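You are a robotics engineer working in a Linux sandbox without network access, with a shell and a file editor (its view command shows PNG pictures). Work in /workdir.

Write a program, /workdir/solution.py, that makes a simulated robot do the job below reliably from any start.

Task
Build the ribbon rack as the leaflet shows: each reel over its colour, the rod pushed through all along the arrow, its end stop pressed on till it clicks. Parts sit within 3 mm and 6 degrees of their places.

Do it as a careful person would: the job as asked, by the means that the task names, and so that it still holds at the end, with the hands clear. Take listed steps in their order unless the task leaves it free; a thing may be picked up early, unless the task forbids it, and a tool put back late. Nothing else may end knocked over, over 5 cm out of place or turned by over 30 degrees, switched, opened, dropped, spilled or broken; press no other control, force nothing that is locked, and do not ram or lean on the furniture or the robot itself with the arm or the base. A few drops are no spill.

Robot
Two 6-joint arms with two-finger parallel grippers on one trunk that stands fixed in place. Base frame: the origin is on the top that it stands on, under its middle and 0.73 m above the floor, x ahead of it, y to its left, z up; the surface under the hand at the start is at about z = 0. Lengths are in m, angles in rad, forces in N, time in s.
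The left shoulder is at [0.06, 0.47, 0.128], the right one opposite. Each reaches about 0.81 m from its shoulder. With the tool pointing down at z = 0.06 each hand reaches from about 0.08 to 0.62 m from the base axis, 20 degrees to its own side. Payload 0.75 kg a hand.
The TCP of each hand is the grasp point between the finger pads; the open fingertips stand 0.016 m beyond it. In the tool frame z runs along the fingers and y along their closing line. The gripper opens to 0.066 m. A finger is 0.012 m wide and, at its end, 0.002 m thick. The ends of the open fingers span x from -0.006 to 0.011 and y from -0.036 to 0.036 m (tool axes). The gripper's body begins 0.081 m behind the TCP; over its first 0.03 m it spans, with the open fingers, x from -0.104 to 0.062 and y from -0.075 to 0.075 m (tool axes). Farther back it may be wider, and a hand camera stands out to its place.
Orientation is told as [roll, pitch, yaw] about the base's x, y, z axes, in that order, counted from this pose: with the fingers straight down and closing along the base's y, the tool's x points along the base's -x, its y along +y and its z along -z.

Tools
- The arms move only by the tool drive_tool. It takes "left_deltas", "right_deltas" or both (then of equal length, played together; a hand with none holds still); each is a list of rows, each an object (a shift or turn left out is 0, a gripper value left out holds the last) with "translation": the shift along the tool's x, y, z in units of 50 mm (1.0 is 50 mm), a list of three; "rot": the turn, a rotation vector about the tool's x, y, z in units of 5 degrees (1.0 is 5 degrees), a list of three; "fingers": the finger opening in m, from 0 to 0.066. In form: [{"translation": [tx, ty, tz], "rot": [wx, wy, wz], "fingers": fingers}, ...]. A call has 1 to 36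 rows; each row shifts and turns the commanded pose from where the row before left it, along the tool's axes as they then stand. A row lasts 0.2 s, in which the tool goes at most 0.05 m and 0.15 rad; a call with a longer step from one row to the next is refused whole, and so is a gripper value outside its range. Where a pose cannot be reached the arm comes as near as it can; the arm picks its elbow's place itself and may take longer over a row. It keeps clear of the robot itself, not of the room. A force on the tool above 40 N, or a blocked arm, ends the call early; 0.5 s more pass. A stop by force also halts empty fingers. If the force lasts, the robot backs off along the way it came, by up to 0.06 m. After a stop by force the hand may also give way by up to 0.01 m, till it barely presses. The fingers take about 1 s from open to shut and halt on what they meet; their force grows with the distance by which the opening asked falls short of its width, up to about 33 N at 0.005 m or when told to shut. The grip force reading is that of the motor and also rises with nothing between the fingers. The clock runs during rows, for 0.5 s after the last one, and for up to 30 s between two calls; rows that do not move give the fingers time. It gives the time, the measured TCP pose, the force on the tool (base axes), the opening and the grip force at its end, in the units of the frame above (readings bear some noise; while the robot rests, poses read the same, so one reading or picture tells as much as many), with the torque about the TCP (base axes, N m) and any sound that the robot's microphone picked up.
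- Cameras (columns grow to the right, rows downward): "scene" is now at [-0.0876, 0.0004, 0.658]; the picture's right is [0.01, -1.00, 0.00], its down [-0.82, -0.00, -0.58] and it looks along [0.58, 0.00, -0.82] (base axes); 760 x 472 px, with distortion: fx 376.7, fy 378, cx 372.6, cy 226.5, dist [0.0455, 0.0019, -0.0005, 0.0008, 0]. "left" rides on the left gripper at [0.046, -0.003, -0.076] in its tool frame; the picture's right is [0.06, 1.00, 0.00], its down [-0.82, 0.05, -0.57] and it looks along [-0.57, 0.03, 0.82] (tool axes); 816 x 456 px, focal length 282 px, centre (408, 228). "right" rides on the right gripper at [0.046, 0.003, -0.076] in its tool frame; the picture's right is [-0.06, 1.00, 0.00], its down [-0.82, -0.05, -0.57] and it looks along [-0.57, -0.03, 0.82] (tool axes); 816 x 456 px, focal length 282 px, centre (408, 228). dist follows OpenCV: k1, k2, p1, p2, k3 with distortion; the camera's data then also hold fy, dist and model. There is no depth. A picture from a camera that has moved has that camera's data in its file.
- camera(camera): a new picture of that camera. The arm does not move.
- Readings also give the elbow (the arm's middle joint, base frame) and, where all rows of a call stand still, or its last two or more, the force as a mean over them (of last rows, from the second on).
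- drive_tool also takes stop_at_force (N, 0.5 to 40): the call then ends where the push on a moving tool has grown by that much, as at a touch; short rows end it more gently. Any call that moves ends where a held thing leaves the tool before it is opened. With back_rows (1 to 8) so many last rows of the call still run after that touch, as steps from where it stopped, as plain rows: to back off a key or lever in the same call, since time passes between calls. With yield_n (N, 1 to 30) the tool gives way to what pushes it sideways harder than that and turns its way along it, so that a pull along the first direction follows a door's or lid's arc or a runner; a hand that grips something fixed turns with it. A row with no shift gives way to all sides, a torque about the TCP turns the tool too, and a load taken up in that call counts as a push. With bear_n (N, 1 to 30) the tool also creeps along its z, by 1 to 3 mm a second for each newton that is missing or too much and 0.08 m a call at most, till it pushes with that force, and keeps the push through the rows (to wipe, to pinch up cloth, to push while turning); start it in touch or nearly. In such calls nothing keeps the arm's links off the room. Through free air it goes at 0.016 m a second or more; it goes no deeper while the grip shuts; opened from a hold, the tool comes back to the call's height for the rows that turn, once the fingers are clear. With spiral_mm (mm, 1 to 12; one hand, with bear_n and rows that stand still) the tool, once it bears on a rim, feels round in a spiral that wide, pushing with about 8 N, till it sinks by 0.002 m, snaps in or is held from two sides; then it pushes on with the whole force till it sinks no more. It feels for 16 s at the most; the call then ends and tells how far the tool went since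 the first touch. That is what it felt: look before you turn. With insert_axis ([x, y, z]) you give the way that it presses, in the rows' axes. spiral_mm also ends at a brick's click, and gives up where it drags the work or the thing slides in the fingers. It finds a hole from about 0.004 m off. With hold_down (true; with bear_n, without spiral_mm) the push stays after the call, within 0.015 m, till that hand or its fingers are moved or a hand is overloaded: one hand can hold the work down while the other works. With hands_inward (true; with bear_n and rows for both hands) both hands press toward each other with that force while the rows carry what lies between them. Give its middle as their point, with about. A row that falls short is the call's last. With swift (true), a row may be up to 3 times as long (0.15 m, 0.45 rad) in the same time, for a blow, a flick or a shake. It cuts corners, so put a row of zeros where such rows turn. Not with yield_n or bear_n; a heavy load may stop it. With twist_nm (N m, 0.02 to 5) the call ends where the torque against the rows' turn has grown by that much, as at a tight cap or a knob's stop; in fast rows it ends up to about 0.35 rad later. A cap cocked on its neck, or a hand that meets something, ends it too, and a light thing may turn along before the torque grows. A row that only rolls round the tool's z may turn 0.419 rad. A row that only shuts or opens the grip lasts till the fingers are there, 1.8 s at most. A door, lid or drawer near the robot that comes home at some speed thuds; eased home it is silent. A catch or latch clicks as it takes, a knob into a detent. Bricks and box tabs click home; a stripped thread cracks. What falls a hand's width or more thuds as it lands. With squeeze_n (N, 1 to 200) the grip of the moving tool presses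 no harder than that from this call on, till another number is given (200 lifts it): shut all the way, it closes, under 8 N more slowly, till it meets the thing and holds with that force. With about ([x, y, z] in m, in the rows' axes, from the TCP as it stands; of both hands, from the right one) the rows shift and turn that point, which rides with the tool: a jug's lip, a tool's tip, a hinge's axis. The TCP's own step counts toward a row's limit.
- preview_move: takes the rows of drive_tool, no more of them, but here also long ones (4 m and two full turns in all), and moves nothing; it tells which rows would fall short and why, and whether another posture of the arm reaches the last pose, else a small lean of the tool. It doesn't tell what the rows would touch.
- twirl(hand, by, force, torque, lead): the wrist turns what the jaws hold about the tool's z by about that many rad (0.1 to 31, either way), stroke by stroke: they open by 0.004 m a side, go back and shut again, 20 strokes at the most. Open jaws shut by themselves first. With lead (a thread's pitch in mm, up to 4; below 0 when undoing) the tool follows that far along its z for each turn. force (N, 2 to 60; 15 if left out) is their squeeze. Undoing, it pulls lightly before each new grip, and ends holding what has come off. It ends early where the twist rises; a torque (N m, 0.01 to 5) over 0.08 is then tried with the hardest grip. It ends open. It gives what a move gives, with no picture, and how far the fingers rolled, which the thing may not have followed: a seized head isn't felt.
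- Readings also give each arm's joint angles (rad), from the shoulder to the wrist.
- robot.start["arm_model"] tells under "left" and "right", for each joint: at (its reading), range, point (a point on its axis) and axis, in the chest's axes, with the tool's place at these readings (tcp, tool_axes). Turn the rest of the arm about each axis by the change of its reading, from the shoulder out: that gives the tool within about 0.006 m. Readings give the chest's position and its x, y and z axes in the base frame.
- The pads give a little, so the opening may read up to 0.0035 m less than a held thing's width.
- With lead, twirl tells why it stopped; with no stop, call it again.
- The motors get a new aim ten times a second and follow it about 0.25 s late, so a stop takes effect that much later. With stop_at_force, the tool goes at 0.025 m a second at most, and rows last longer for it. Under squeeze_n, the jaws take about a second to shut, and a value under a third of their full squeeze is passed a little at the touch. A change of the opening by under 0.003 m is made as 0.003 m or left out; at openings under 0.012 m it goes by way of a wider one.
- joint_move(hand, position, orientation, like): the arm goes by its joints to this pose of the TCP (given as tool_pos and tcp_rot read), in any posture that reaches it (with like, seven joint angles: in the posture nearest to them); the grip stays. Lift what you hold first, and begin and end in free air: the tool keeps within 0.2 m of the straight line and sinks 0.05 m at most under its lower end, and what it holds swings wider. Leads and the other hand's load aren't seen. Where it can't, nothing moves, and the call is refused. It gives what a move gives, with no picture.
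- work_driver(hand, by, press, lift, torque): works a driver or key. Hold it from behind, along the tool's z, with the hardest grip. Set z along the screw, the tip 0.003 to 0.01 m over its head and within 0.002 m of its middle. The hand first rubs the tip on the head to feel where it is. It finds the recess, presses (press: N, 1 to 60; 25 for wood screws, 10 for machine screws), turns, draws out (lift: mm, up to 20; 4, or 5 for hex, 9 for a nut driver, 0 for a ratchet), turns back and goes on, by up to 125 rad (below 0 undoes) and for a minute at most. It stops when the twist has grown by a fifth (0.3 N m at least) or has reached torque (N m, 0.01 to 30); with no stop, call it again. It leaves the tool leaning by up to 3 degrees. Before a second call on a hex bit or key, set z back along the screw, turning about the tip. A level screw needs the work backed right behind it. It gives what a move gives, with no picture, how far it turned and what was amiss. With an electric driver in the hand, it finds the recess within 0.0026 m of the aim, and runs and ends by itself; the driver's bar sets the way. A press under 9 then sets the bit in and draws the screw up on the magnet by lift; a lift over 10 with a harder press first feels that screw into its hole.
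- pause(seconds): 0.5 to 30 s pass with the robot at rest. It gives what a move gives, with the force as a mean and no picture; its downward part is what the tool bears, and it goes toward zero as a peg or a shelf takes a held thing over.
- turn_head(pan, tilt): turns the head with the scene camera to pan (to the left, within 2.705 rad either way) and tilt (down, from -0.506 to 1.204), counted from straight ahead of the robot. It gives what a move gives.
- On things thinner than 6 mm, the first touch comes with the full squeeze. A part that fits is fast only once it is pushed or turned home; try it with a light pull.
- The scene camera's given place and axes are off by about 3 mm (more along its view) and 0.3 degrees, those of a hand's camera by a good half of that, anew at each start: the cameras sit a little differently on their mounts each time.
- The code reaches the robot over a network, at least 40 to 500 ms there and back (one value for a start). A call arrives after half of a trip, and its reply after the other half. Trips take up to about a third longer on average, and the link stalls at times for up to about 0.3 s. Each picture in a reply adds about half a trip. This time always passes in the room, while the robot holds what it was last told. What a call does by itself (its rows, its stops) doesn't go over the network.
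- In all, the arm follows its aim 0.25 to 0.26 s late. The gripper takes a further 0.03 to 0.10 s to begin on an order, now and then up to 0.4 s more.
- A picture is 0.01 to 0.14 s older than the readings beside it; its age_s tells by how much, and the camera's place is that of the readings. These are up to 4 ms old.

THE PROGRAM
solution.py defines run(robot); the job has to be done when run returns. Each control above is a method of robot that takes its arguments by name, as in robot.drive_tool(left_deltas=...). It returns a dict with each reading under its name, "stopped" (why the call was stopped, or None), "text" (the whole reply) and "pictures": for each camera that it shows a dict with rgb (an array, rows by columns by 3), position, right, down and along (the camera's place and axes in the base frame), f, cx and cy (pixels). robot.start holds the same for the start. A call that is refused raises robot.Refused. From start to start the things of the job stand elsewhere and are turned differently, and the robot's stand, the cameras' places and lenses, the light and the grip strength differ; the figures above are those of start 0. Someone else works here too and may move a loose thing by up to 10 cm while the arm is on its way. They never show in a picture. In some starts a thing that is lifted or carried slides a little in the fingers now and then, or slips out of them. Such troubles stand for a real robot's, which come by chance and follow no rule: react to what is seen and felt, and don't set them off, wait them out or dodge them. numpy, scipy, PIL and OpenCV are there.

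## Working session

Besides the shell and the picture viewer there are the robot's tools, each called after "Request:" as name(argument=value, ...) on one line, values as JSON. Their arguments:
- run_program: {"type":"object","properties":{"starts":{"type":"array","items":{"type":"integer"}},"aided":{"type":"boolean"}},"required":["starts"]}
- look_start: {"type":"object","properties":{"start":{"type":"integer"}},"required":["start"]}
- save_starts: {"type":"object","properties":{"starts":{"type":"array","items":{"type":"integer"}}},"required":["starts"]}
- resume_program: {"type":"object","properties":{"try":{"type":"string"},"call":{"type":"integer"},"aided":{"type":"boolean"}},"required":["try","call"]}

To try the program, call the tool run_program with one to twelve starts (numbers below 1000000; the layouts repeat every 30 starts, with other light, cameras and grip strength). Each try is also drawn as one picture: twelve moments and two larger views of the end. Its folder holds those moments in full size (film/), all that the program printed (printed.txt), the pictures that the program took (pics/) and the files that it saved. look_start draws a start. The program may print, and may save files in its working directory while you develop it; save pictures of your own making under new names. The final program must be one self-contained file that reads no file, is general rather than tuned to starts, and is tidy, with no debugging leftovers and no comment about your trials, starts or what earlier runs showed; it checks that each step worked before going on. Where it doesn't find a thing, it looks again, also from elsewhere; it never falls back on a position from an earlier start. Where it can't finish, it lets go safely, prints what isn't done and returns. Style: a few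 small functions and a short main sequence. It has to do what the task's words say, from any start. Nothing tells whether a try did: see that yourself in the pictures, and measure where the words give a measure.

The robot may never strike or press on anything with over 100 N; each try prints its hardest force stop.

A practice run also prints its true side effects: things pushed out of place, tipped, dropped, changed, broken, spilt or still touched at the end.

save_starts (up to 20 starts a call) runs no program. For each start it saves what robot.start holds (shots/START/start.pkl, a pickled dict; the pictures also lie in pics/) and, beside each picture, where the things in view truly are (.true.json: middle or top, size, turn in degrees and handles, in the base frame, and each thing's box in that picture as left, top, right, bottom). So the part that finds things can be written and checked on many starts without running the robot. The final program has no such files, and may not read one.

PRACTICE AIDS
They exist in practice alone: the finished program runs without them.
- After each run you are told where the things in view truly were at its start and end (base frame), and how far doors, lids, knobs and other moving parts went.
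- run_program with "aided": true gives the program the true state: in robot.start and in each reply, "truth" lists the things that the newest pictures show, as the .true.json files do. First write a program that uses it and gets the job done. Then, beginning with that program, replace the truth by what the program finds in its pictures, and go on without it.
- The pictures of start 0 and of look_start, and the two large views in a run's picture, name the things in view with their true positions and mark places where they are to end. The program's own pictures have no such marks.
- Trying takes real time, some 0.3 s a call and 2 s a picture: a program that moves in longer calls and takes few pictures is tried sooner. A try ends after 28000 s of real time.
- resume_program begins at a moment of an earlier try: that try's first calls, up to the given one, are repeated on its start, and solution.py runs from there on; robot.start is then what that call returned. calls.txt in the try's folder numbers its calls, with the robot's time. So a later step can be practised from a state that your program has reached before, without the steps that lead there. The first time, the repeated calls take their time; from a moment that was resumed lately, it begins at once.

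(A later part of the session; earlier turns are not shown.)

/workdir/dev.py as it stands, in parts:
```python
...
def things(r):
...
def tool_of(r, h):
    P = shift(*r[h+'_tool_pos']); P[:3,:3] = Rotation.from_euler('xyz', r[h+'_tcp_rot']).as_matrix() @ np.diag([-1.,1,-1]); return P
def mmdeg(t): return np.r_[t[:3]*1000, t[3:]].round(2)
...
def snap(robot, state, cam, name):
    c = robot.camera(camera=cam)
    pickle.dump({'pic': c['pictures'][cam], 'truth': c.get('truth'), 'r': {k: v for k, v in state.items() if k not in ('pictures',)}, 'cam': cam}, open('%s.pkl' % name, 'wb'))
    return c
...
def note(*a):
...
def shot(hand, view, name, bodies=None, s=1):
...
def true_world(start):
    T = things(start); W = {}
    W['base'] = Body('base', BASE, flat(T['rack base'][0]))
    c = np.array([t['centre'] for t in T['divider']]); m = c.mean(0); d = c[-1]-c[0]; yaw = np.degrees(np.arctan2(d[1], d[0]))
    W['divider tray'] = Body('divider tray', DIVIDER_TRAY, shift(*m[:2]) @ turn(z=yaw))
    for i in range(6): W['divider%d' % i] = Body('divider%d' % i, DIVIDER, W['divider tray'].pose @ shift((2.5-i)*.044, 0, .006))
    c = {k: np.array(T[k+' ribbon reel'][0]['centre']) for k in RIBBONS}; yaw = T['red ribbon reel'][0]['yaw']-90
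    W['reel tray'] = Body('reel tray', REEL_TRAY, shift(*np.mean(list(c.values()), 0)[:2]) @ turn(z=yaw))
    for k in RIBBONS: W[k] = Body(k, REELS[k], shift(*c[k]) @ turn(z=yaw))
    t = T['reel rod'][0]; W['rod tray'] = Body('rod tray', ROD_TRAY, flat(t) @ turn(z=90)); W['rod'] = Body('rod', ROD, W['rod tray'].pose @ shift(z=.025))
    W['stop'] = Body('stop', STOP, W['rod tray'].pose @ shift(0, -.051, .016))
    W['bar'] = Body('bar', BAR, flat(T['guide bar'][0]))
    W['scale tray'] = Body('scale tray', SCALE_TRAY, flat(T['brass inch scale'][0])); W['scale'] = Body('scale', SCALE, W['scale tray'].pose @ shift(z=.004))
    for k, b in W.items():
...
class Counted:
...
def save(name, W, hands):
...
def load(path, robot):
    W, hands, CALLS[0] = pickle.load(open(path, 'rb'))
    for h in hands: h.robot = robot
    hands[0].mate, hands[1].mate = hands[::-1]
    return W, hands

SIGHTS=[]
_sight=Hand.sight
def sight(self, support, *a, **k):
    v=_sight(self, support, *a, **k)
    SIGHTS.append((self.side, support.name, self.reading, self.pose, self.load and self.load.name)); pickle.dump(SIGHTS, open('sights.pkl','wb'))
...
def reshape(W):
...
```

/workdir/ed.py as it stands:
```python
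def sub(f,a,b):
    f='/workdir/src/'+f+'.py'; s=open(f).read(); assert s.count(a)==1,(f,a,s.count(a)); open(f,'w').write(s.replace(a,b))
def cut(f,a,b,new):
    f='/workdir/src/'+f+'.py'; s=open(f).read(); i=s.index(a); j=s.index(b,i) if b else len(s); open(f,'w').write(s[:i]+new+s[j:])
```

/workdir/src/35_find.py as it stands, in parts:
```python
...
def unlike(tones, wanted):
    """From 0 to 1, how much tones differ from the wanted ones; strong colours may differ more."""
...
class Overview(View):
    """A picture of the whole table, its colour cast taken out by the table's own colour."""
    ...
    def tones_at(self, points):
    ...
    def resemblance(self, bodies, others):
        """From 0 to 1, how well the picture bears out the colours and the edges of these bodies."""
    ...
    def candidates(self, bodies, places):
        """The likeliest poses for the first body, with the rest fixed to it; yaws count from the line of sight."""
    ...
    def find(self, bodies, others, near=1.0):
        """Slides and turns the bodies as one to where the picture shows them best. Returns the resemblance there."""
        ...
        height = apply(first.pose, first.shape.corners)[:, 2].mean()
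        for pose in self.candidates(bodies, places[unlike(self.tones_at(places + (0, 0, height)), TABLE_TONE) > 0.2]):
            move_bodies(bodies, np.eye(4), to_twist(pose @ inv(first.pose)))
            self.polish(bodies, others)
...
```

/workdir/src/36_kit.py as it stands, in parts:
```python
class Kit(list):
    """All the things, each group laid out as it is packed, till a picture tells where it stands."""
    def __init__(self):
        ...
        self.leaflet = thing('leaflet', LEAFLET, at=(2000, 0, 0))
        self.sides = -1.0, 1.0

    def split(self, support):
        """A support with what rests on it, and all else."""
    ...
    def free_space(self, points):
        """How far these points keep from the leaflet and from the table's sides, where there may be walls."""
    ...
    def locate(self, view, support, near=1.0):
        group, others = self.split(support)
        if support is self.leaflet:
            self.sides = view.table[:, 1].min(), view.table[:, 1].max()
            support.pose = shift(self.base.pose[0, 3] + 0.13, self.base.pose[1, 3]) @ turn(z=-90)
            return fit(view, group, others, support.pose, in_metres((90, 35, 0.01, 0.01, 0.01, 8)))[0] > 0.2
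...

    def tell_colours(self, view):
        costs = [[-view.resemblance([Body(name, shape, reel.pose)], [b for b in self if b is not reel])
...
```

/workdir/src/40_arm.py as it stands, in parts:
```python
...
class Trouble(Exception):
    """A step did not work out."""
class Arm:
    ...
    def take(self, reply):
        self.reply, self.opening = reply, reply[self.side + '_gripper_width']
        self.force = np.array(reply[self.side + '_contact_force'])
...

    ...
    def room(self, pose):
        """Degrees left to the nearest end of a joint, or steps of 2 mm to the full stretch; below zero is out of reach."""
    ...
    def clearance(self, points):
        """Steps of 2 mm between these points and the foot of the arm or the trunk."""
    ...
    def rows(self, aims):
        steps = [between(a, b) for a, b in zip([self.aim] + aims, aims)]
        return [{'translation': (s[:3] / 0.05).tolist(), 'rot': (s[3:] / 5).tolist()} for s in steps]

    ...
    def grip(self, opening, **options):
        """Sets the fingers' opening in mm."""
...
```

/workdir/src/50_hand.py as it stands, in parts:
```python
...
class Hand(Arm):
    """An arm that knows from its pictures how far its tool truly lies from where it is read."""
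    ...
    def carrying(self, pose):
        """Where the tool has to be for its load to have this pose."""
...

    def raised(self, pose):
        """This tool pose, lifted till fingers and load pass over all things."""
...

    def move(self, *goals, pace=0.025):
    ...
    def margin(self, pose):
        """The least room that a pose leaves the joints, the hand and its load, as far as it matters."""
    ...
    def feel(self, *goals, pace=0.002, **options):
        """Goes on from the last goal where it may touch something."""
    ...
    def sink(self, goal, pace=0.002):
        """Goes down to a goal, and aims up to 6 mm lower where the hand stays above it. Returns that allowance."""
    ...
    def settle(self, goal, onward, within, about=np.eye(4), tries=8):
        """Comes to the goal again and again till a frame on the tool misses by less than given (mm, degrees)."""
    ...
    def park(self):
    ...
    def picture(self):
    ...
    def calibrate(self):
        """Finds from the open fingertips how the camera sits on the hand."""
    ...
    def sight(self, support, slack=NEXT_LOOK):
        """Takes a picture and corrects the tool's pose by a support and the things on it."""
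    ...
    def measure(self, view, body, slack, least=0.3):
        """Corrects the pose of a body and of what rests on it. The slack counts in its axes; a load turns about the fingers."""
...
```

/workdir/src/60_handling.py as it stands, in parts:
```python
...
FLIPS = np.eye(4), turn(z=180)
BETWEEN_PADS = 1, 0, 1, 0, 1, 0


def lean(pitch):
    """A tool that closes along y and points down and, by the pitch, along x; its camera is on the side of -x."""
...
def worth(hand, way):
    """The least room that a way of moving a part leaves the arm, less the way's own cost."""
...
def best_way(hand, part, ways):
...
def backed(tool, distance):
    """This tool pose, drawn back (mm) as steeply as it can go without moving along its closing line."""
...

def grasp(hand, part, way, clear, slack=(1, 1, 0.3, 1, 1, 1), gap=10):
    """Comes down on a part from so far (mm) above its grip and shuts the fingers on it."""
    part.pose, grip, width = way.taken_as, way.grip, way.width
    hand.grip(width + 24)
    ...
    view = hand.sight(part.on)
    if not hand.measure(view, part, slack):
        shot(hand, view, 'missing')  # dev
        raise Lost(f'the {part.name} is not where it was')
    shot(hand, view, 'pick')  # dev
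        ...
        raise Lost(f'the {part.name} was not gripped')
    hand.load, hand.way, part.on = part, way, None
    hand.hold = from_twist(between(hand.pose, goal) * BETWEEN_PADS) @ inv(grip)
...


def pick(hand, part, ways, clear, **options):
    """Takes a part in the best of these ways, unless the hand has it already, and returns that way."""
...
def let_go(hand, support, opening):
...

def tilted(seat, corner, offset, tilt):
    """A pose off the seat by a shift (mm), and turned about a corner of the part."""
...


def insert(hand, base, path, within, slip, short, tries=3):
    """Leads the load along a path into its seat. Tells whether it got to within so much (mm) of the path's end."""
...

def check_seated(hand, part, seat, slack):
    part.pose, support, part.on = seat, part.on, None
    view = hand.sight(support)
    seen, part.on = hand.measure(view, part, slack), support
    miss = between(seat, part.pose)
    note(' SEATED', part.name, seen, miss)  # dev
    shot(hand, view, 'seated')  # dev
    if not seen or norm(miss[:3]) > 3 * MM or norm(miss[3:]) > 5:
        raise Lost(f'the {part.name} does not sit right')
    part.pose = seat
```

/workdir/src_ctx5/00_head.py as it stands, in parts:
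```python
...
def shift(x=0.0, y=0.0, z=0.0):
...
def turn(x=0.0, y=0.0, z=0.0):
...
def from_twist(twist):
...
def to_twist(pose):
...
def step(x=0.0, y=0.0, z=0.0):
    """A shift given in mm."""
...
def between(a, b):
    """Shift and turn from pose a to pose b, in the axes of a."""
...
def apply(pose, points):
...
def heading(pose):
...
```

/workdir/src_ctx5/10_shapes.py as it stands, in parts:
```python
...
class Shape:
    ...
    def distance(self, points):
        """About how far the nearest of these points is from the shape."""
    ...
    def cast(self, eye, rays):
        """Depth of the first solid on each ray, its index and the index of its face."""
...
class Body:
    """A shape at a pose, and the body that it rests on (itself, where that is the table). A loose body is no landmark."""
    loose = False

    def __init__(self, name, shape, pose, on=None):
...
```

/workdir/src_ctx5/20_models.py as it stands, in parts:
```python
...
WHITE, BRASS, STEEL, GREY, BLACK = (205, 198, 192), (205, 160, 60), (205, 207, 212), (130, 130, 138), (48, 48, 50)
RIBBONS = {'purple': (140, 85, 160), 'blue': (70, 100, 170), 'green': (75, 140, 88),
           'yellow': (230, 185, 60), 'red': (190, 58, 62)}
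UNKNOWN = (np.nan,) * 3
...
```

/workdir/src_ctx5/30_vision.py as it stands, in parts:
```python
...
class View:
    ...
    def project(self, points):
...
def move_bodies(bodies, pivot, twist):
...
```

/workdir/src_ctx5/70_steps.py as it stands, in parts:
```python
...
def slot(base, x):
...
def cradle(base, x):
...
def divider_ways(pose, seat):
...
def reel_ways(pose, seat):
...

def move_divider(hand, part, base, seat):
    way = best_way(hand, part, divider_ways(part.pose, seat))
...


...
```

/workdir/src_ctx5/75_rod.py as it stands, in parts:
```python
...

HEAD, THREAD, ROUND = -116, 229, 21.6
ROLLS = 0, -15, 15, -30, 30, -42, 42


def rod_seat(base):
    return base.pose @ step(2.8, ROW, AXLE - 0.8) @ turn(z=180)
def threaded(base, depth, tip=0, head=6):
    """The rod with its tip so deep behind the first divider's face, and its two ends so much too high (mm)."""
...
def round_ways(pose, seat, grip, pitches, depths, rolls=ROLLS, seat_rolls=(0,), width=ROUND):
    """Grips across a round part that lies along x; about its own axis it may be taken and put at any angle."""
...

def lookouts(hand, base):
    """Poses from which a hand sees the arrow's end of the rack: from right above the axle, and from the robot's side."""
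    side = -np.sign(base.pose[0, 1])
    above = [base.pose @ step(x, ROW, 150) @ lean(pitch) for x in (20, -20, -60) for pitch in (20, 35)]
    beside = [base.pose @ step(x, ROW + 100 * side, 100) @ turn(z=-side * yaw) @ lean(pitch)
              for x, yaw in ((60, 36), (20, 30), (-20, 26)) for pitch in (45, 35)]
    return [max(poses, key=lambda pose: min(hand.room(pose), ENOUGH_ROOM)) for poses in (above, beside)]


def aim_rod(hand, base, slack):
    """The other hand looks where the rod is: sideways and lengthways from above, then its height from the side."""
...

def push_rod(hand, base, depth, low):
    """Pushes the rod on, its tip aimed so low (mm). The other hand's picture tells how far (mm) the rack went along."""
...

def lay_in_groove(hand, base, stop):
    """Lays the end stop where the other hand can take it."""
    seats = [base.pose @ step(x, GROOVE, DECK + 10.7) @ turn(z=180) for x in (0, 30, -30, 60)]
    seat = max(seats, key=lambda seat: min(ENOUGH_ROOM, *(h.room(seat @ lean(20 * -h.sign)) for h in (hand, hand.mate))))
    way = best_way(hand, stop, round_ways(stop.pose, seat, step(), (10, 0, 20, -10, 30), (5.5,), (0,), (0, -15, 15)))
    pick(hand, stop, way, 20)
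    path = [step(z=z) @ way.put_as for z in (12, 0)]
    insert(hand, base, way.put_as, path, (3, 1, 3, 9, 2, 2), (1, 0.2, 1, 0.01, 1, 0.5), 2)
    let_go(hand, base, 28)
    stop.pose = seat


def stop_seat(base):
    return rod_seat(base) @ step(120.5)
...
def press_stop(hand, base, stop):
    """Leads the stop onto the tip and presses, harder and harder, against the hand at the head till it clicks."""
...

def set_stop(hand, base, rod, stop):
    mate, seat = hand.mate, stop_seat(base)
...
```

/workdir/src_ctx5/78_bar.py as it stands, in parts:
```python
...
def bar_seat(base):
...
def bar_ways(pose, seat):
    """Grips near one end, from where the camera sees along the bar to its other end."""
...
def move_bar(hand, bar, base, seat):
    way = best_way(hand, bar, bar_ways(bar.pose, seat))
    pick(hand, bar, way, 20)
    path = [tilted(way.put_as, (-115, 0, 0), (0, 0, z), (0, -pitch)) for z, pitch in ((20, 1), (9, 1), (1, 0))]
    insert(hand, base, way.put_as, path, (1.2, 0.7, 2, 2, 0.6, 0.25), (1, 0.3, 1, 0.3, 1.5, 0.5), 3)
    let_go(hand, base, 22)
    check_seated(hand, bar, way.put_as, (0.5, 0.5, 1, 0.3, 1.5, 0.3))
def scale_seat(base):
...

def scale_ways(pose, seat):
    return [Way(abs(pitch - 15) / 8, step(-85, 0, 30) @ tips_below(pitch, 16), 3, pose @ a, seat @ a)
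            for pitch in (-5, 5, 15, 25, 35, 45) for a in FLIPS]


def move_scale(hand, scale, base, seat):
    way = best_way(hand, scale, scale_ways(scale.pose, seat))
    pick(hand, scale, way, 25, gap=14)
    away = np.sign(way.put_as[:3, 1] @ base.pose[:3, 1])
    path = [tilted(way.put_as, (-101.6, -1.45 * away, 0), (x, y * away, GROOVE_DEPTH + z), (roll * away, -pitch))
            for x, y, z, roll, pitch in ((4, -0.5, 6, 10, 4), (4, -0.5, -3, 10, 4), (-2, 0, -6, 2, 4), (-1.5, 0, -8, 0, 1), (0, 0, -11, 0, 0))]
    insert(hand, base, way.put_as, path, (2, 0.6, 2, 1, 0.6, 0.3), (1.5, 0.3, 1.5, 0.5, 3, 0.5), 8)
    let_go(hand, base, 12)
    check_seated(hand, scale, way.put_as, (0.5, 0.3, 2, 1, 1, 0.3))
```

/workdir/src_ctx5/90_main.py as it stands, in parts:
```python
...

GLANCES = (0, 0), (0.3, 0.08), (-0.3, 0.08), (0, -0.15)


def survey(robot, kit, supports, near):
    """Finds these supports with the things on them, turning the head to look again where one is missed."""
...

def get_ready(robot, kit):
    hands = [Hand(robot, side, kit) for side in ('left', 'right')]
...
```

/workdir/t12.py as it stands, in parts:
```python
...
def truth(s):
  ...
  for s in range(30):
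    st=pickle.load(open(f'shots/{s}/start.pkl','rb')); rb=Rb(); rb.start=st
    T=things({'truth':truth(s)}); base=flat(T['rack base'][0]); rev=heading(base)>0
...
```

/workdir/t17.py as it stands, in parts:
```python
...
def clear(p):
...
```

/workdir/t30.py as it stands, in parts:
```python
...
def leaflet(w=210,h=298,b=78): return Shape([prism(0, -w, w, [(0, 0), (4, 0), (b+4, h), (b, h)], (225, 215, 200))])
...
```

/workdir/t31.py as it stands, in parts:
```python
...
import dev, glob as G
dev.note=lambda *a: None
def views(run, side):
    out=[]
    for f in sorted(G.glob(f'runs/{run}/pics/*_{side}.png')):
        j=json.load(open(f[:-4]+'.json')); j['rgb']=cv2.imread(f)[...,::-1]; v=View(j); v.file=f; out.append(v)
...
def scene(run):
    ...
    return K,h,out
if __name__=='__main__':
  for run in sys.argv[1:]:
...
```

```bash
cd /workdir; python3 - <<'E'
from ed import *
cut('60_handling',"def grasp(","    part.pose, grip, width",'''def grasp(hand, part, way, clear, slack=None, gap=10):
    """Comes down on a part from so far (mm) above its grip and shuts the fingers on it."""
''')
sub('60_handling',"""    if not hand.measure(view, part, slack):
        shot(hand, view, 'missing')  # dev
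""","""    if not hand.measure(view, part, slack or (LOOSE if part.loose else SNUG)):
        shot(hand, view, 'missing')  # dev
        part.on = None
""")
sub('60_handling',"hand.load, hand.way, part.on = part, way, None","hand.load, hand.way, part.on, part.loose = part, way, None, False")
sub('60_handling',"BETWEEN_PADS = 1, 0, 1, 0, 1, 0\n","BETWEEN_PADS = 1, 0, 1, 0, 1, 0\nSNUG, LOOSE = (1, 1, 0.3, 1, 1, 1), (4, 4, 0.5, 0.5, 0.5, 4)\n")
cut('60_handling',"def check_seated",None,'''def check_seated(hand, part, seat, slack):
    part.pose, part.loose = seat, True
    view = hand.sight(part.on)
    seen, miss = hand.measure(view, part, slack), between(seat, part.pose)
    note(' SEATED', part.name, seen, miss)  # dev
    shot(hand, view, 'seated')  # dev
    if not seen or norm(miss[:3]) > 3 * MM or norm(miss[3:]) > 5:
        raise Trouble(f'the {part.name} does not sit right')
    part.pose, part.loose = seat, False


def sits(part, seat):
    return part.on is not None and not part.loose and norm(part.pose[:3, 3] - seat[:3, 3]) < MM


def make_way(worker):
    if worker.mate.pose[1, 3] * worker.mate.sign < 0.3:
        worker.mate.park()


def deliver(hands, part, base, seat, free_seats, ways, move):
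    """Brings a part to its seat with one hand or, where none reaches both, by way of a free seat."""
    def value(plan):
        return min(max(worth(hand, way) for way in ways(a, b)) for hand, a, b in plan) - 7 * len(plan)
    for hand in hands:
        if hand.load is part:
            move(hand, part, base, seat)
    if sits(part, seat):
        return
    plans = [[(hand, part.pose, seat)] for hand in hands]
    first, second = sorted(hands, key=lambda hand: norm(hand.shoulder - part.pose[:3, 3]))
    plan = max(plans + [[(first, part.pose, via), (second, via, seat)] for via in free_seats], key=value)
    note('PLAN', part.name, [(hand.side, round(max(worth(hand, way) for way in ways(a, b))), round((inv(base.pose) @ b)[0, 3] * 1000)) for hand, a, b in plan])  # dev
    for hand, _, goal in plan:
        make_way(hand)
        move(hand, part, base, goal)
''')
cut('70_steps',"def move_divider",None,'''def stand_on_deck(hand, base, part):
    """Sets a divider down in front of the slots, so that it can be taken anew."""
    x, _, _ = (inv(base.pose) @ hand.way.put_as)[:3, 3] / MM
    spots = [shift(*apply(base.pose, np.array([at, -33, DECK]) * MM) - hand.way.put_as[:3, 3]) @ hand.way.put_as
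             for at in sorted(CRADLES.values(), key=lambda at: abs(at - x))]
    spot = max(spots, key=lambda spot: min(hand.margin(hand.carrying(spot)), 8))
    hand.fly(hand.carrying(step(z=20) @ spot))
    hand.sink(hand.carrying(spot))
    let_go(hand, base, hand.way.width + 12)
    part.pose, part.loose = spot, True


def move_divider(hand, part, base, seat):
    way = pick(hand, part, divider_ways(part.pose, seat), 45, gap=12)
    path = [tilted(way.put_as, (6, 23, 0), offset, (-5 * k, 5 * k)) for *offset, k in
            ((-1, -3, 21, 1), (-1, -3, 9, 1), (1.5, 2, 7, 1), (1, 1.5, 4, 0.4), (0, 0, 1, 0))]
    if not insert(hand, base, path, (0.8, 1.5, 3.5, 1, 1, 0.8), (1, 0.5, 0.2, 1, 0.5, 0.5), 4.5, tries=2):
        stand_on_deck(hand, base, part)
        raise Trouble('the divider does not go in')
    let_go(hand, base, way.width + 12)
    check_seated(hand, part, way.put_as, (1, 0.3, 2, 1, 1, 1))


def move_reel(hand, part, base, seat):
    way = pick(hand, part, reel_ways(part.pose, seat), 15)
    path = [way.put_as @ step(z=z) for z in (52, 3.5)]
    if not insert(hand, base, path, (0.7, 2, 3, 9, 1, 1), (1, 0.5, 0.5, 0.01, 0.5, 0.5), 13):
        raise Trouble(f'the {part.name} does not go in')
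    let_go(hand, base, 32)
    check_seated(hand, part, way.put_as, (1, 0.3, 2, 0.01, 1, 1))


def from_the_right(base, places):
    return sorted(places, key=lambda x: slot(base, x)[1, 3])


def set_divider(hands, kit, part, x, free):
    deliver(hands, part, kit.base, slot(kit.base, x), [slot(kit.base, at) for at in free], divider_ways, move_divider)


def set_reel(hands, kit, part, x, free):
    deliver(hands, part, kit.base, cradle(kit.base, x), [cradle(kit.base, at) for at in free], reel_ways, move_reel)
''')
sub('75_rod',"HEAD, THREAD, ROUND = -116, 229, 21.6\n","HEAD, GRIP, THREAD, HALFWAY = -116, -50, 229, 150\nROUND, SHAFT = 21.6, 9.8\n")
cut('75_rod',"def lookouts(","def aim_rod",'''def lookouts(hand, base):
    """Poses from which a hand sees the arrow's end of the rack: from right above the axle, and from the robot's side."""
    side = -np.sign(base.pose[0, 1])
    above = [base.pose @ step(x, ROW, z) @ lean(pitch) for x in (20, -20, -60, -100, -140) for z, pitch in ((150, 20), (150, 35), (135, 45))]
    beside = [base.pose @ step(x, ROW + 100 * side, 100) @ turn(z=-side * yaw) @ lean(pitch)
              for x, yaw in ((60, 36), (20, 30), (-20, 26), (-60, 22)) for pitch in (45, 35)]
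    return [max(poses, key=lambda pose: min(hand.margin(hand.raised(pose)), hand.margin(pose), 10)) for poses in (above, beside)]


''')
cut('75_rod',"def push_rod(","def lay_in_groove",'''def rod_depth(base, rod):
    return THREAD + between(rod_seat(base), rod.pose)[0] / MM


def push_rod(hand, base, depth, low):
    """Pushes the rod on, its tip aimed so low (mm). It ran freely if it kept up and the other hand saw the rack stay."""
    hand.feel(hand.carrying(threaded(base, depth, -low, 6 - depth / 57)), pace=0.003)
    before = base.pose
    hand.mate.measure(hand.mate.picture(), base, (7, 2, 0.01, 0.01, 0.01, 1))
    note(' PUSH', float(depth), between(before, base.pose), between(rod_seat(base), hand.load.pose), hand.force)  # dev
    return between(before, base.pose)[0] > -1.7 * MM and rod_depth(base, hand.load) > depth - 15


def enter_rod(hand, base):
    for attempt in range(4):
        for slack in (12, 3):
            hand.move(hand.carrying(threaded(base, -45, slack - 3, slack + 3)), pace=0.008)
            aim_rod(hand, base, slack)
        start, onward = (hand.carrying(threaded(base, depth)) for depth in (-9, 0))
        hand.settle(start, onward, (3, 1, 1, 9, 0.6, 0.6), hand.hold @ step(125.5))
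        if all(push_rod(hand, base, depth, low) for depth, low in ((4, 0), (12, 1), (20, 3))):
            return
    raise Trouble('the rod does not find the first hole')


def drive_rod(hand, base, end):
    """Pushes the rod on till it is so deep, or home. Where it catches, it is drawn back and led in lower."""
    rod = hand.load
    for low in range(5, 10):
        depth, free = rod_depth(base, rod), True
        while free and depth < end:
            depth = min(depth + (18 if depth < THREAD - 25 else 5), end)
            free = push_rod(hand, base, depth, low)
        if free or rod_depth(base, rod) > THREAD - 8:
            hand.feel(hand.carrying(threaded(base, rod_depth(base, rod), 0, 0)))
            return
        push_rod(hand, base, rod_depth(base, rod) - 15, low)
    raise Trouble('the rod does not go through')


def pass_rod(giver, base, rod):
    """Fetches the rod and holds it out over the rack, where the other hand takes it."""
    taker, side = giver.mate, -np.sign(base.pose[0, 1])
    shown = base.pose @ step(30, 60 * side, 135) @ turn(z=180)
    ways = round_ways(rod.pose, shown, step(40) @ turn(z=180), (40, 45), (12, 8, 4), width=SHAFT)
    make_way(giver)
    pick(giver, rod, ways, 25)
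    giver.fly(giver.carrying(shown))
    giver.sight(base, FIRST_LOOK)
    giver.move(giver.carrying(shown), pace=0.008)
    rod.on, rod.loose = base, True
    ways = round_ways(rod.pose, threaded(base, 0), step(GRIP), (40, 45), (12,), (0,), width=SHAFT)
    grasp(taker, rod, best_way(taker, rod, ways), 25, slack=(1, 5, 5, 0.01, 3, 2), gap=18)
    giver.load = None
    giver.grip(30)
    giver.move(backed(giver.pose, 20), shift(*-0.06 * giver.pose[:3, 2]) @ backed(giver.pose, 20), pace=0.008)
    giver.park()


def thread_rod(hands, kit):
    """Holds the rod by its shaft, where it cannot sag in the fingers, and leads it in till the dividers bear it."""
    (hand, mate), base, rod = by_ends(hands, kit.base), kit.base, kit.rod
    if hand.load is not rod and (mate.load is rod or rod.pose[1, 3] * hand.sign < -0.05):
        pass_rod(mate, base, rod)
    make_way(hand)
    pick(hand, rod, round_ways(rod.pose, threaded(base, 0), step(GRIP), (30, 20, 40), (12, 8, 4), width=SHAFT), 25)
    hand.fly(hand.carrying(threaded(base, -60, 30, 30)))
    try:
        enter_rod(hand, base)
        drive_rod(hand, base, HALFWAY)
    except Trouble:
        if rod_depth(base, rod) > -10 and hand.holds():
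            hand.feel(hand.carrying(threaded(base, -45)), pace=0.004)
        raise
    depth = rod_depth(base, rod)
    let_go(hand, base, 24)
    rod.pose = threaded(base, depth, 0, 0)
    for part in (rod, *kit.reels):
        part.loose = True


def hold_head(hand, base, rod):
    ways = round_ways(rod.pose, rod_seat(base), step(HEAD - 1), (30, 20, 40), (10,), (0,))
    grasp(hand, rod, best_way(hand, rod, ways), 25, slack=(4, 0.5, 0.5, 0.01, 0.1, 0.2))
    rod.loose = True


def push_rod_home(hands, kit):
    (hand, mate), base, rod = by_ends(hands, kit.base), kit.base, kit.rod
    mate.fly(lookouts(mate, base)[1])
    mate.sight(base, FIRST_LOOK)
    hold_head(hand, base, rod)
    try:
        drive_rod(hand, base, THREAD + 22)
    finally:
        depth = min(rod_depth(base, rod), THREAD)
        let_go(hand, base, 34)
        rod.pose = threaded(base, depth, 0, 0)
    mate.park()


''')
sub('75_rod',"def rod_seat(base):",'''def by_ends(hands, base):
    """The hand on the side of the arrow, and the other."""
    return sorted(hands, key=lambda hand: -hand.sign * base.pose[1, 0])


def rod_seat(base):''')
cut('75_rod',"def lay_in_groove","def stop_seat",'''def lay_in_groove(hand, base, stop):
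    """Lays the end stop where either hand can take it."""
    seats = [base.pose @ step(x, GROOVE, DECK + 10.7) @ turn(z=180) for x in (0, 30, -30, 60)]
    seat = max(seats, key=lambda seat: min(h.margin(seat @ lean(20 * -h.sign)) for h in (hand, hand.mate)))
    way = pick(hand, stop, round_ways(stop.pose, seat, step(), (10, 0, 20, -10, 30), (5.5,), (0,), (0, -15, 15)), 20)
    if not insert(hand, base, [step(z=z) @ seat for z in (12, 0)], (3, 1, 3, 9, 2, 2), (1, 0.2, 1, 0.01, 1, 0.5), 2):
        raise Trouble('the end stop does not come to lie in the groove')
    let_go(hand, base, 28)
    stop.pose, stop.loose = seat, True


''')
sub('75_rod',"[step(z=z) @ seat for z in (12, 0)]","[step(z=z) @ way.put_as for z in (12, 0)]")
cut('75_rod',"def set_stop(",None,'''def set_stop(hands, kit):
    """One hand holds the rod's head while the other presses the end stop on; the first brings it over, if need be."""
    (mate, hand), base, rod, stop = by_ends(hands, kit.base), kit.base, kit.rod, kit.stop
    if mate.load is stop or (stop.on is not base and hand.load is not stop and stop.pose[1, 3] * hand.sign < -0.05):
        lay_in_groove(mate, base, stop)
    make_way(hand)
    seat, depth = stop_seat(base), 8 if stop.on is base else 5.5
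    pick(hand, stop, round_ways(stop.pose, seat, turn(z=180), (30, 20, 40), (depth,), (0, 15, -15)), 20)
    hand.fly(hand.carrying(seat @ step(70, 0, 60)))
    hold_head(mate, base, rod)
    mate.load, rod.on = None, base
    press_stop(hand, base, stop)
    let_go(hand, base, 34)
    stop.pose, stop.loose = seat, True
    withdraw(mate)
''')
sub('78_bar',"""    way = best_way(hand, bar, bar_ways(bar.pose, seat))
    pick(hand, bar, way, 20)
""","""    way = pick(hand, bar, bar_ways(bar.pose, seat), 20)
""")
sub('78_bar',"""    insert(hand, base, way.put_as, path, (1.2, 0.7, 2, 2, 0.6, 0.25), (1, 0.3, 1, 0.3, 1.5, 0.5), 3)
""","""    if not insert(hand, base, path, (1.2, 0.7, 2, 2, 0.6, 0.25), (1, 0.3, 1, 0.3, 1.5, 0.5), 3):
        raise Trouble('the guide bar does not go onto the pegs')
""")
sub('78_bar',"""    way = best_way(hand, scale, scale_ways(scale.pose, seat))
    pick(hand, scale, way, 25, gap=14)
""","""    way = pick(hand, scale, scale_ways(scale.pose, seat), 25, gap=14)
""")
sub('78_bar',"""    insert(hand, base, way.put_as, path, (2, 0.6, 2, 1, 0.6, 0.3), (1.5, 0.3, 1.5, 0.5, 3, 0.5), 8)
""","""    if not insert(hand, base, path, (2, 0.6, 2, 1, 0.6, 0.3), (1.5, 0.3, 1.5, 0.5, 3, 0.5), 8):
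        raise Trouble('the scale does not go into the groove')
""")
sub('78_bar',"""def scale_ways(pose, seat):
""",'''def scale_ways(pose, seat):
    """In its holder the scale shows its numbers to the robot; in the groove they have to face the rack's front."""
    back = seat[:3, 1] if norm(pose[:3, 3] - seat[:3, 3]) < 0.03 else (1, 0, 0)
    pose = max((pose @ flip for flip in FLIPS), key=lambda pose: pose[:3, 1] @ back)
''')
open('/workdir/src/78_bar.py','a').write('''

def set_bar(hands, kit):
    deliver(hands, kit.bar, kit.base, bar_seat(kit.base), [], bar_ways, move_bar)


def set_scale(hands, kit):
    deliver(hands, kit.scale, kit.base, scale_seat(kit.base), [], scale_ways, move_scale)
''')
sub('60_handling',"def tilted(",'''def withdraw(hand):
    """Takes a hand up and away, with its load if it still has one."""
    if not hand.holds():
        hand.load = None
        hand.grip(hand.opening / MM + 10)
    hand.feel(backed(hand.pose, 12), pace=0.003)
    hand.park()


def tilted(''')
sub('50_hand',"    def raised(self, pose):",'''    def holds(self):
        if self.load:
            self.grip(0)
        return bool(self.load) and self.opening / MM > max(self.way.width - 4, 0.8)

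    def raised(self, pose):''')
sub('36_kit',"    def tell_colours(",'''    def search(self, view, part):
        """Looks all over the table for a part that has gone from its place, whichever side it lies on."""
        others, finds = [b for b in self if b is not part], []
        for lying in (np.eye(4), turn(x=90), turn(y=90)):
            heights = apply(lying, part.shape.corners)[:, 2]
            if np.ptp(heights) < 0.065:
                part.pose = shift(z=-heights.min()) @ lying
                finds.append((view.find([part], others), part.pose))
        score, part.pose = max(finds, key=lambda find: find[0])
        part.on, part.loose = part if score > FOUND else None, False
        return score > FOUND

    def tell_colours(''')
sub('36_kit',"""        group, others = self.split(support)
""","""        group, others = self.split(support)
        if support.on is None:
            return self.search(view, support)
""")
cut('90_main',"def get_ready",None,'''def go_home(hand):
    hand.take(hand.robot.joint_move(hand=hand.side, position=hand.home[:3, 3].tolist(), orientation=[0, 0, 0]))
    hand.aim = hand.goal = hand.home


def get_ready(robot, kit):
    hands = [Hand(robot, side, kit) for side in ('left', 'right')]
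    hands[0].mate, hands[1].mate = hands[::-1]
    for hand in hands:
        go_home(hand)
        hand.calibrate()
    return hands


def recover(robot, hands, kit):
    """Takes the hands out of the way and looks anew where the things are."""
    for hand in hands:
        withdraw(hand)
        if not hand.load:
            go_home(hand)
    held, before = [hand.load for hand in hands], kit.base.pose
    in_use = [b.on for b in kit.parts if b.on is not None]
    survey(robot, kit, list(dict.fromkeys([kit.base, *in_use])) + [b for b in kit if b.on is None and b not in held], 0.15)
    for hand in hands:
        if hand.load:
            hand.way = hand.way._replace(put_as=kit.base.pose @ inv(before) @ hand.way.put_as)


def steps(kit):
    """The leaflet's steps, each as its name, its function and what that needs besides the hands and the kit."""
    slots, cradles = from_the_right(kit.base, SLOTS), from_the_right(kit.base, CRADLES.values())
    dividers, reels = sorted(kit.dividers, key=lambda b: b.pose[1, 3]), {CRADLES[b.name]: b for b in kit.reels}
    return [*((f'divider {i + 1}', set_divider, dividers[i], x, slots[i + 1:]) for i, x in enumerate(slots)),
            *((reels[x].name, set_reel, reels[x], x, cradles[i + 1:]) for i, x in enumerate(cradles)),
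            ('threading the rod', thread_rod), ('pushing the rod home', push_rod_home), ('end stop', set_stop),
            ('guide bar', set_bar), ('scale', set_scale)]


def persist(robot, hands, kit, name, task, *needs):
    save(name, kit, hands)  # dev
    for tries_left in range(TRIES, 0, -1):
        try:
            return task(hands, kit, *needs)
        except (Trouble, robot.Refused) as trouble:
            print(f'{name}: {trouble}')
            note('TROUBLE', name, trouble)  # dev
            if tries_left == 1:
                raise
            save(f'{name} trouble{tries_left}', kit, hands)  # dev
            recover(robot, hands, kit)


def put_down(hand):
    """Lays the load on the barest spot of the table within the hand's reach."""
    load, others = hand.load, [b for b in hand.world if b is not hand.load]
    points = apply(load.pose, np.linspace(0, load.shape.corners[::5], 5).reshape(-1, 3))
    moves = [shift(*np.r_[(x, y * hand.sign) - load.pose[:2, 3], -points[:, 2].min()]) for x in np.arange(0.1, 0.6, 0.05) for y in np.arange(0.1, 0.5, 0.05)]
    best = max(moves, key=lambda move: min(hand.margin(move @ hand.pose) * 2 * MM,
                                           *(b.shape.distance(apply(inv(b.pose) @ move, points)) for b in others))) @ hand.pose
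    hand.fly(step(z=25) @ best)
    hand.sink(best)
    let_go(hand, load, hand.way.width + 12)


def finish(robot, hands):
    for hand in hands:
        try:
            withdraw(hand)
            if hand.load:
                put_down(hand)
                hand.park()
        except (Trouble, robot.Refused) as trouble:
            print(f'The {hand.side} hand could not be taken clear: {trouble}')


def run(robot):
    robot = Counted(robot)  # dev
    kit, hands, todo = Kit(), [], [('the whole rack',)]
    try:
        hands = get_ready(robot, kit)
        survey(robot, kit, [b for b in kit if b.on is b], 1.0)
        todo = steps(kit)
        while todo:
            persist(robot, hands, kit, *todo[0])
            del todo[0]
    except (Trouble, robot.Refused) as trouble:
        print(f"Not done: {', '.join(name for name, *_ in todo)} ({trouble}).")
    finish(robot, hands)
''')
sub('90_main',"(0, -0.15)\n","(0, -0.15)\nTRIES = 4\n")
sub('36_kit',"        self.sides = -1.0, 1.0\n","        self.parts, self.sides = [*self.dividers, *self.reels, self.rod, self.stop, self.bar, self.scale], (-1.0, 1.0)\n")
E
cat src/36_kit.py; ls t*.py; grep -n "class Fake\|preview_move" t*.py | head
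```

```text
class Kit(list):
    """All the things, each group laid out as it is packed, till a picture tells where it stands."""

    def __init__(self):
        def thing(name, shape, on=None, at=(0, 0, 0)):
            self.append(Body(name, shape, step(*at), on))
            return self[-1]
        super().__init__()
        self.base, self.bar = thing('base', BASE), thing('guide bar', BAR)
        tray = thing('divider tray', DIVIDER_TRAY)
        self.dividers = [thing('divider', DIVIDER, tray, (44 * (i - 2.5), 0, 6)) for i in range(6)]
        tray = thing('rod tray', ROD_TRAY)
        self.rod, self.stop = thing('rod', ROD, tray, (0, 0, 25)), thing('end stop', STOP, tray, (0, -51, 16))
        self.scale = thing('scale', SCALE, thing('scale holder', SCALE_TRAY), (0, 0, 4))
        tray = thing('reel tray', REEL_TRAY)
        self.reels = [thing('reel', ANY_REEL, tray, (55 * (i - 2), 0, 34)) for i in range(5)]
        self.leaflet = thing('leaflet', LEAFLET, at=(2000, 0, 0))
        self.parts, self.sides = [*self.dividers, *self.reels, self.rod, self.stop, self.bar, self.scale], (-1.0, 1.0)

    def split(self, support):
        """A support with what rests on it, and all else."""
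        return [b for b in self if b.on is support], [b for b in self if b.on is not support]

    def free_space(self, points):
        """How far these points keep from the leaflet and from the table's sides, where there may be walls."""
        to_leaflet = self.leaflet.shape.distance(apply(inv(self.leaflet.pose), points))
        return min(to_leaflet, points[:, 1].min() - self.sides[0], self.sides[1] - points[:, 1].max())

    def locate(self, view, support, near=1.0):
        group, others = self.split(support)
        if support.on is None:
            return self.search(view, support)
        if support is self.leaflet:
            self.sides = view.table[:, 1].min(), view.table[:, 1].max()
            support.pose = shift(self.base.pose[0, 3] + 0.13, self.base.pose[1, 3]) @ turn(z=-90)
            return fit(view, group, others, support.pose, in_metres((90, 35, 0.01, 0.01, 0.01, 8)))[0] > 0.2
        if support is self.reels[0].on and self.reels[0].name == 'reel':
            view.find(group, others)
            self.tell_colours(view)
            near = 0.03
        return view.find(group, others, near) > FOUND

    def search(self, view, part):
        """Looks all over the table for a part that has gone from its place, whichever side it lies on."""
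        others, finds = [b for b in self if b is not part], []
        for lying in (np.eye(4), turn(x=90), turn(y=90)):
            heights = apply(lying, part.shape.corners)[:, 2]
            if np.ptp(heights) < 0.065:
                part.pose = shift(z=-heights.min()) @ lying
                finds.append((view.find([part], others), part.pose))
        score, part.pose = max(finds, key=lambda find: find[0])
        part.on, part.loose = part if score > FOUND else None, False
        return score > FOUND

    def tell_colours(self, view):
        costs = [[-view.resemblance([Body(name, shape, reel.pose)], [b for b in self if b is not reel])
                  for name, shape in REELS.items()] for reel in self.reels]
        note(np.round(costs, 2))  # dev
        for reel, index in zip(self.reels, linear_sum_assignment(costs)[1]):
            reel.name, reel.shape = list(REELS.items())[index]
t1.py
t10.py
t11.py
t12.py
t13.py
t14.py
t15.py
t16.py
t17.py
t18.py
t2.py
t20.py
t21.py
t22.py
t23.py
t24.py
t25.py
t26.py
t27.py
t28.py
t3.py
t30.py
t31.py
t4.py
t5.py
t6.py
t7.py
t8.py
t9.py
```

```bash
cd /workdir; python3 - <<'E'
from ed import *
sub('20_models',"""RIBBONS = {'purple': (140, 85, 160), 'blue': (70, 100, 170), 'green': (75, 140, 88),
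           'yellow': (230, 185, 60), 'red': (190, 58, 62)}""","""RIBBONS = {'purple reel': (140, 85, 160), 'blue reel': (70, 100, 170), 'green reel': (75, 140, 88),
           'yellow reel': (230, 185, 60), 'red reel': (190, 58, 62)}""")
sub('10_shapes','''    """A shape at a pose, and the body that it rests on (itself, where that is the table). A loose body is no landmark."""
    loose = False
''','''    """A shape at a pose, and the body that it rests on: itself where that is the table, none where it is in a hand.

    The pose of a loose body is known only roughly, so it is no landmark. A missing one has to be searched for.
    """
    loose = missing = False
''')
sub('60_handling',"""        part.on = None
        raise Lost""","""        part.missing = True
        raise Lost""")
sub('60_handling',"""    if not hand.holds():
        hand.load = None
""","""    if not hand.holds():
        if hand.load:
            hand.load.missing, hand.load = True, None
""")
cut('36_kit',"    def search(","    def tell_colours(",'''    def search(self, view, part):
        """Looks all over the table for a missing part, whichever side it lies on. Tells whether it has a place now."""
        others = [b for b in self if b is not part]
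        best = max(FOUND, view.resemblance([part], others) + 0.1 if part.on else 0)
        for lying in (np.eye(4), turn(x=90), turn(y=90)):
            heights = apply(lying, part.shape.corners)[:, 2]
            guess = Body(part.name, part.shape, shift(z=-heights.min()) @ lying)
            score = view.find([guess], others) if np.ptp(heights) < 0.065 else 0
            if score > best:
                best, part.pose, part.on, part.loose = score, guess.pose, part, False
        part.missing = part.on is None
        return not part.missing

''')
sub('36_kit',"        if support.on is None:\n","        if support.missing:\n")
sub('35_find',"""        for pose in self.candidates(bodies, places[unlike(self.tones_at(places + (0, 0, height)), TABLE_TONE) > 0.2]):
""","""        places = places[unlike(self.tones_at(places + (0, 0, height)), TABLE_TONE) > 0.2]
        places = places[self.cast(others, self.project(places + (0, 0, height))[0])[1] < 0]
        for pose in self.candidates(bodies, places):
""")
cut('90_main',"def recover(","def steps(",'''def recover(robot, hands, kit):
    """Takes the hands out of the way and looks anew where the things are."""
    for hand in sorted(hands, key=lambda hand: bool(hand.load)):
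        withdraw(hand)
        if not hand.load:
            go_home(hand)
    free, before = [b for b in kit.parts if all(b is not hand.load for hand in hands)], kit.base.pose
    wanted = [kit.base, *(b.on for b in free if b.on), *(b for b in free if b.missing)]
    survey(robot, kit, list(dict.fromkeys(wanted)), 0.15)
    for hand in hands:
        if hand.load:
            hand.way = hand.way._replace(put_as=kit.base.pose @ inv(before) @ hand.way.put_as)


''')
sub('60_handling',"hand.load, hand.way, part.on, part.loose = part, way, None, False","hand.load, hand.way, part.on, part.loose, part.missing = part, way, None, False, False")
sub('75_rod',"""    grasp(taker, rod, best_way(taker, rod, ways), 25, slack=(1, 5, 5, 0.01, 3, 2), gap=18)
    giver.load = None
""","""    try:
        grasp(taker, rod, best_way(taker, rod, ways), 25, slack=(1, 5, 5, 0.01, 3, 2), gap=18)
    finally:
        rod.on = None
    giver.load = None
""")
s=open('dev.py').read().replace("T[k+' ribbon reel']","T[k.replace(' reel',' ribbon reel')]")
s=s.replace("""    for h in hands: h.robot = robot
    hands[0].mate""","""    for h in hands: h.robot = robot
    if not hasattr(W, 'leaflet'):
        import t31
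        W.leaflet = Body('leaflet', LEAFLET, np.eye(4)); W.append(W.leaflet); W.locate(t31.scene(path.split('/')[-2]), W.leaflet)
        W.parts = [*W.dividers, *W.reels, W.rod, W.stop, W.bar, W.scale]
        for r in W.reels: r.name += ' reel'
        for h in hands: h.way = None
    hands[0].mate""")
open('dev.py','w').write(s)
s=open('t31.py').read().replace("dev.note=lambda *a: None\n","").replace("f'runs/{run}","f'/workdir/runs/{run}"); open('t31.py','w').write(s)
E
cat > dry.py <<'E'
from dev import *
import dev, os
from t12 import truth
OUT=[]
dev.note=lambda *a: OUT.append(a)
dev.shot=dev.save=lambda *a,**k: None
dev.SAG=dev.SAG*0; dev.PLAY=dev.PLAY*0
Arm.play_out=dev._play
class Fake:
    class Refused(Exception): pass
    def __init__(s, start): s.start=start; s.r={k:v for k,v in start.items()}; s.r['stopped']=None; s.r['text']=''; s.hands={}; s.worst={}; s.rows=0
    def put(s, side, P):
        s.r[side+'_tool_pos']=P[:3,3].tolist(); s.r[side+'_tcp_rot']=Rotation.from_matrix(P[:3,:3]@DOWN[:3,:3].T).as_euler('xyz').tolist()
    def joint_move(s, hand, position, orientation): s.put(hand, shift(*position)@DOWN); return dict(s.r)
    def preview_move(s, **k): return {'text':''}
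    def low(s,k,v): s.worst[k]=min(s.worst.get(k,99),v)
    def drive_tool(s, **k):
        s.r['heard']='click' if len(k)>1 else None
        for side in ('left','right'):
            h=s.hands[side]; P=tool_of(s.r,side)
            for row in k.get(side+'_deltas',[]):
                s.rows+=1
                if 'fingers' in row:
                    if row['fingers']>0: s.r[side+'_gripper_width']=row['fingers']
                    else: s.r[side+'_gripper_width']=(WIDTH[0]-1)*MM
                if 'rot' in row:
                    assert norm(row['translation'])<=1 and norm(row['rot'])*5<=8.59, row
                    P=P@from_twist(np.r_[np.array(row['translation'])*.05, np.array(row['rot'])*5])
                    pts=apply(P,HAND_BULK); s.low('room',h.room(P)); s.low('self',h.clearance(apply(P,HAND_CORNERS)))
                    if h.load: pts=np.vstack([pts,apply(P,np.linspace(0,apply(h.hold,h.load.shape.corners[::5]),8).reshape(-1,3))])
                    s.low('free',h.world.free_space(pts)/MM)
                    body=apply(P,HAND_BULK[HAND_BULK[:,2]<0])
                    s.low('body',min(b.shape.distance(apply(inv(b.pose),body)) for b in h.world if b is not h.world.leaflet and norm(b.pose[:3,3]-P[:3,3])<.25 or b is h.world.base)/MM)
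                    m=apply(tool_of(s.r,h.mate.side),HAND_BULK); s.low('mate',norm(m[:,None]-apply(P,HAND_BULK),axis=2).min()/MM)
            s.put(side,P)
        return dict(s.r)
WIDTH=[0]
_grasp=dev.grasp
def grasp(hand,part,way,*a,**k): WIDTH[0]=way.width; _grasp(hand,part,way,*a,**k)
dev.grasp=grasp
Hand.sight=lambda self,*a,**k: None
Hand.measure=lambda self,*a,**k: True
Hand.picture=lambda self: None
def world(s):
    st=pickle.load(open(f'shots/{s}/start.pkl','rb')); T=things({'truth':truth(s)})
    K=Kit(); W=true_world({'truth':truth(s)})
    for b,n in ((K.base,'base'),(K.bar,'bar'),(K.dividers[0].on,'divider tray'),(K.rod.on,'rod tray'),(K.scale.on,'scale tray'),(K.reels[0].on,'reel tray')):
        move_bodies(K.split(b)[0],np.eye(4),to_twist(W[n].pose))
    for r,n in zip(K.reels,RIBBONS): r.name,r.shape,r.pose=n,REELS[n],W[n].pose
    ok=K.locate(Overview(st['pictures']['scene']),K.leaflet)
    return st,K
if __name__=='__main__':
  for s in map(int,sys.argv[1:]):
    try: st,K=world(s)
    except KeyError as e: print(s,'no truth',e); continue
    R=Fake(st); hands=[Hand(R,side,K) for side in ('left','right')]; hands[0].mate,hands[1].mate=hands[::-1]; R.hands={h.side:h for h in hands}
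    for h in hands: go_home(h)
    groups={}; t0=time.time()
    for name,task,*needs in steps(K):
        R.worst=groups.setdefault('div' if 'divider' in name else 'reel' if 'reel' in name else name.split()[0][:5],{})
        try: task(hands,K,*needs)
        except Trouble as e: print(s,name,'TROUBLE',e); break
    R.worst=groups.setdefault('end',{}); finish(R,hands)
    lim=dict(room=5,self=3,free=20,body=12,mate=40)
    print(s,'leaf %.2f %.2f %.0f wall %.2f'%(*K.leaflet.pose[:2,3],heading(K.leaflet.pose),K.sides[0]),'rows',R.rows,'|',' '.join(f'{g}:'+','.join(f'{k}={v:.0f}' for k,v in w.items() if v<lim[k]) for g,w in groups.items() if any(v<lim[k] for k,v in w.items())),'| fly',sum(a[0]=='  FLY' for a in OUT),'%.0fs'%(time.time()-t0),flush=True)
    if os.environ.get('V'):
        for a in OUT:
            if a[0] in ('  FLY',' WAY','PLAN'): print(*[round(x,1) if isinstance(x,float) else x for x in a])
    OUT.clear()
E
(python3 dry.py $(seq 0 2 28) > /tmp/a.txt 2>&1 & python3 dry.py $(seq 1 2 29) > /tmp/b.txt 2>&1; wait); cat /tmp/a.txt /tmp/b.txt | sort -n | cut -c1-260
```

```text
0 leaf 0.49 0.12 -90 wall -0.60 rows 2625 | div:body=3 | fly 1 12s
1 leaf 0.51 0.01 -88 wall -0.65 rows 3196 | div:room=4 | fly 0 18s
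2 leaf 0.46 -0.00 -86 wall -0.61 rows 2788 |  | fly 0 10s
3 leaf 0.53 -0.05 -90 wall -0.66 rows 2847 | div:room=3,body=8 threa:body=8 end:free=11,body=10 | fly 1 14s
4 leaf 0.53 -0.06 -91 wall -0.66 rows 3355 |  | fly 0 15s
5 leaf 0.53 -0.03 -91 wall -0.60 rows 2248 | div:room=-0 | fly 1 11s
6 leaf 0.45 -0.02 -87 wall -0.65 rows 3097 | div:room=2 | fly 1 15s
7 leaf 0.52 -0.03 -88 wall -0.66 rows 3408 | guide:body=9 | fly 1 16s
8 leaf 0.52 -0.14 -92 wall -0.65 rows 3469 | guide:body=9 | fly 0 18s
9 leaf 0.52 -0.03 -91 wall -0.65 rows 3087 |  | fly 0 17s
10 leaf 0.48 0.00 -90 wall -0.61 rows 2310 | div:body=11 scale:body=12 | fly 0 12s
11 leaf 0.51 -0.09 -89 wall -0.66 rows 3310 | div:body=10 guide:body=6 | fly 1 16s
12 leaf 0.51 -0.10 -92 wall -0.66 rows 3603 | div:room=4 threa:body=11,mate=38 scale:room=3 | fly 0 17s
13 leaf 0.51 0.02 -96 wall -0.61 rows 3376 | div:room=5,self=1 guide:body=-0 | fly 1 16s
14 leaf 0.42 -0.12 -91 wall -0.64 rows 3738 | threa:room=-1,body=1,mate=38 end:free=-5,body=-3 | fly 0 12s
14 threading the rod TROUBLE the left arm cannot reach [0.225 0.059 0.061]
15 leaf 0.48 -0.05 -93 wall -0.61 rows 3283 | threa:free=5 pushi:mate=40 guide:body=2 scale:body=12 | fly 1 16s
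16 leaf 0.48 -0.04 -90 wall -0.65 rows 3098 | div:room=-1 threa:body=6 | fly 0 11s
17 leaf 0.49 -0.13 -91 wall -0.66 rows 3242 | div:room=1 scale:body=12 | fly 1 18s
18 leaf 0.50 -0.00 -91 wall -0.65 rows 3519 |  | fly 1 14s
19 leaf 0.51 -0.01 -95 wall -0.60 rows 3111 | guide:body=-4 | fly 1 11s
20 leaf 0.50 0.07 -91 wall -0.59 rows 3006 | div:body=1 | fly 1 14s
21 leaf 0.47 -0.19 -79 wall -0.65 rows 3294 | guide:self=-6 | fly 2 12s
22 leaf 0.52 -0.14 -90 wall -0.66 rows 3406 |  | fly 1 20s
23 leaf 0.45 -0.03 -92 wall -0.61 rows 2586 | div:room=4 | fly 0 13s
24 leaf 0.39 0.04 -92 wall -0.66 rows 3202 | div:room=5,body=9 guide:body=10 | fly 1 14s
25 leaf 0.50 -0.08 -92 wall -0.66 rows 3014 | threa:body=11 | fly 1 12s
26 leaf 0.51 0.03 -89 wall -0.65 rows 3245 | div:room=5 | fly 0 15s
27 leaf 0.50 -0.00 -85 wall -0.61 rows 3035 | div:room=4,free=18,body=10 | fly 1 15s
28 leaf 0.50 -0.02 -85 wall -0.65 rows 3219 | div:room=1 | fly 0 16s
29 leaf 0.47 -0.10 -91 wall -0.65 rows 3244 | div:room=3,body=11 threa:self=1 scale:body=12 | fly 0 15s
```

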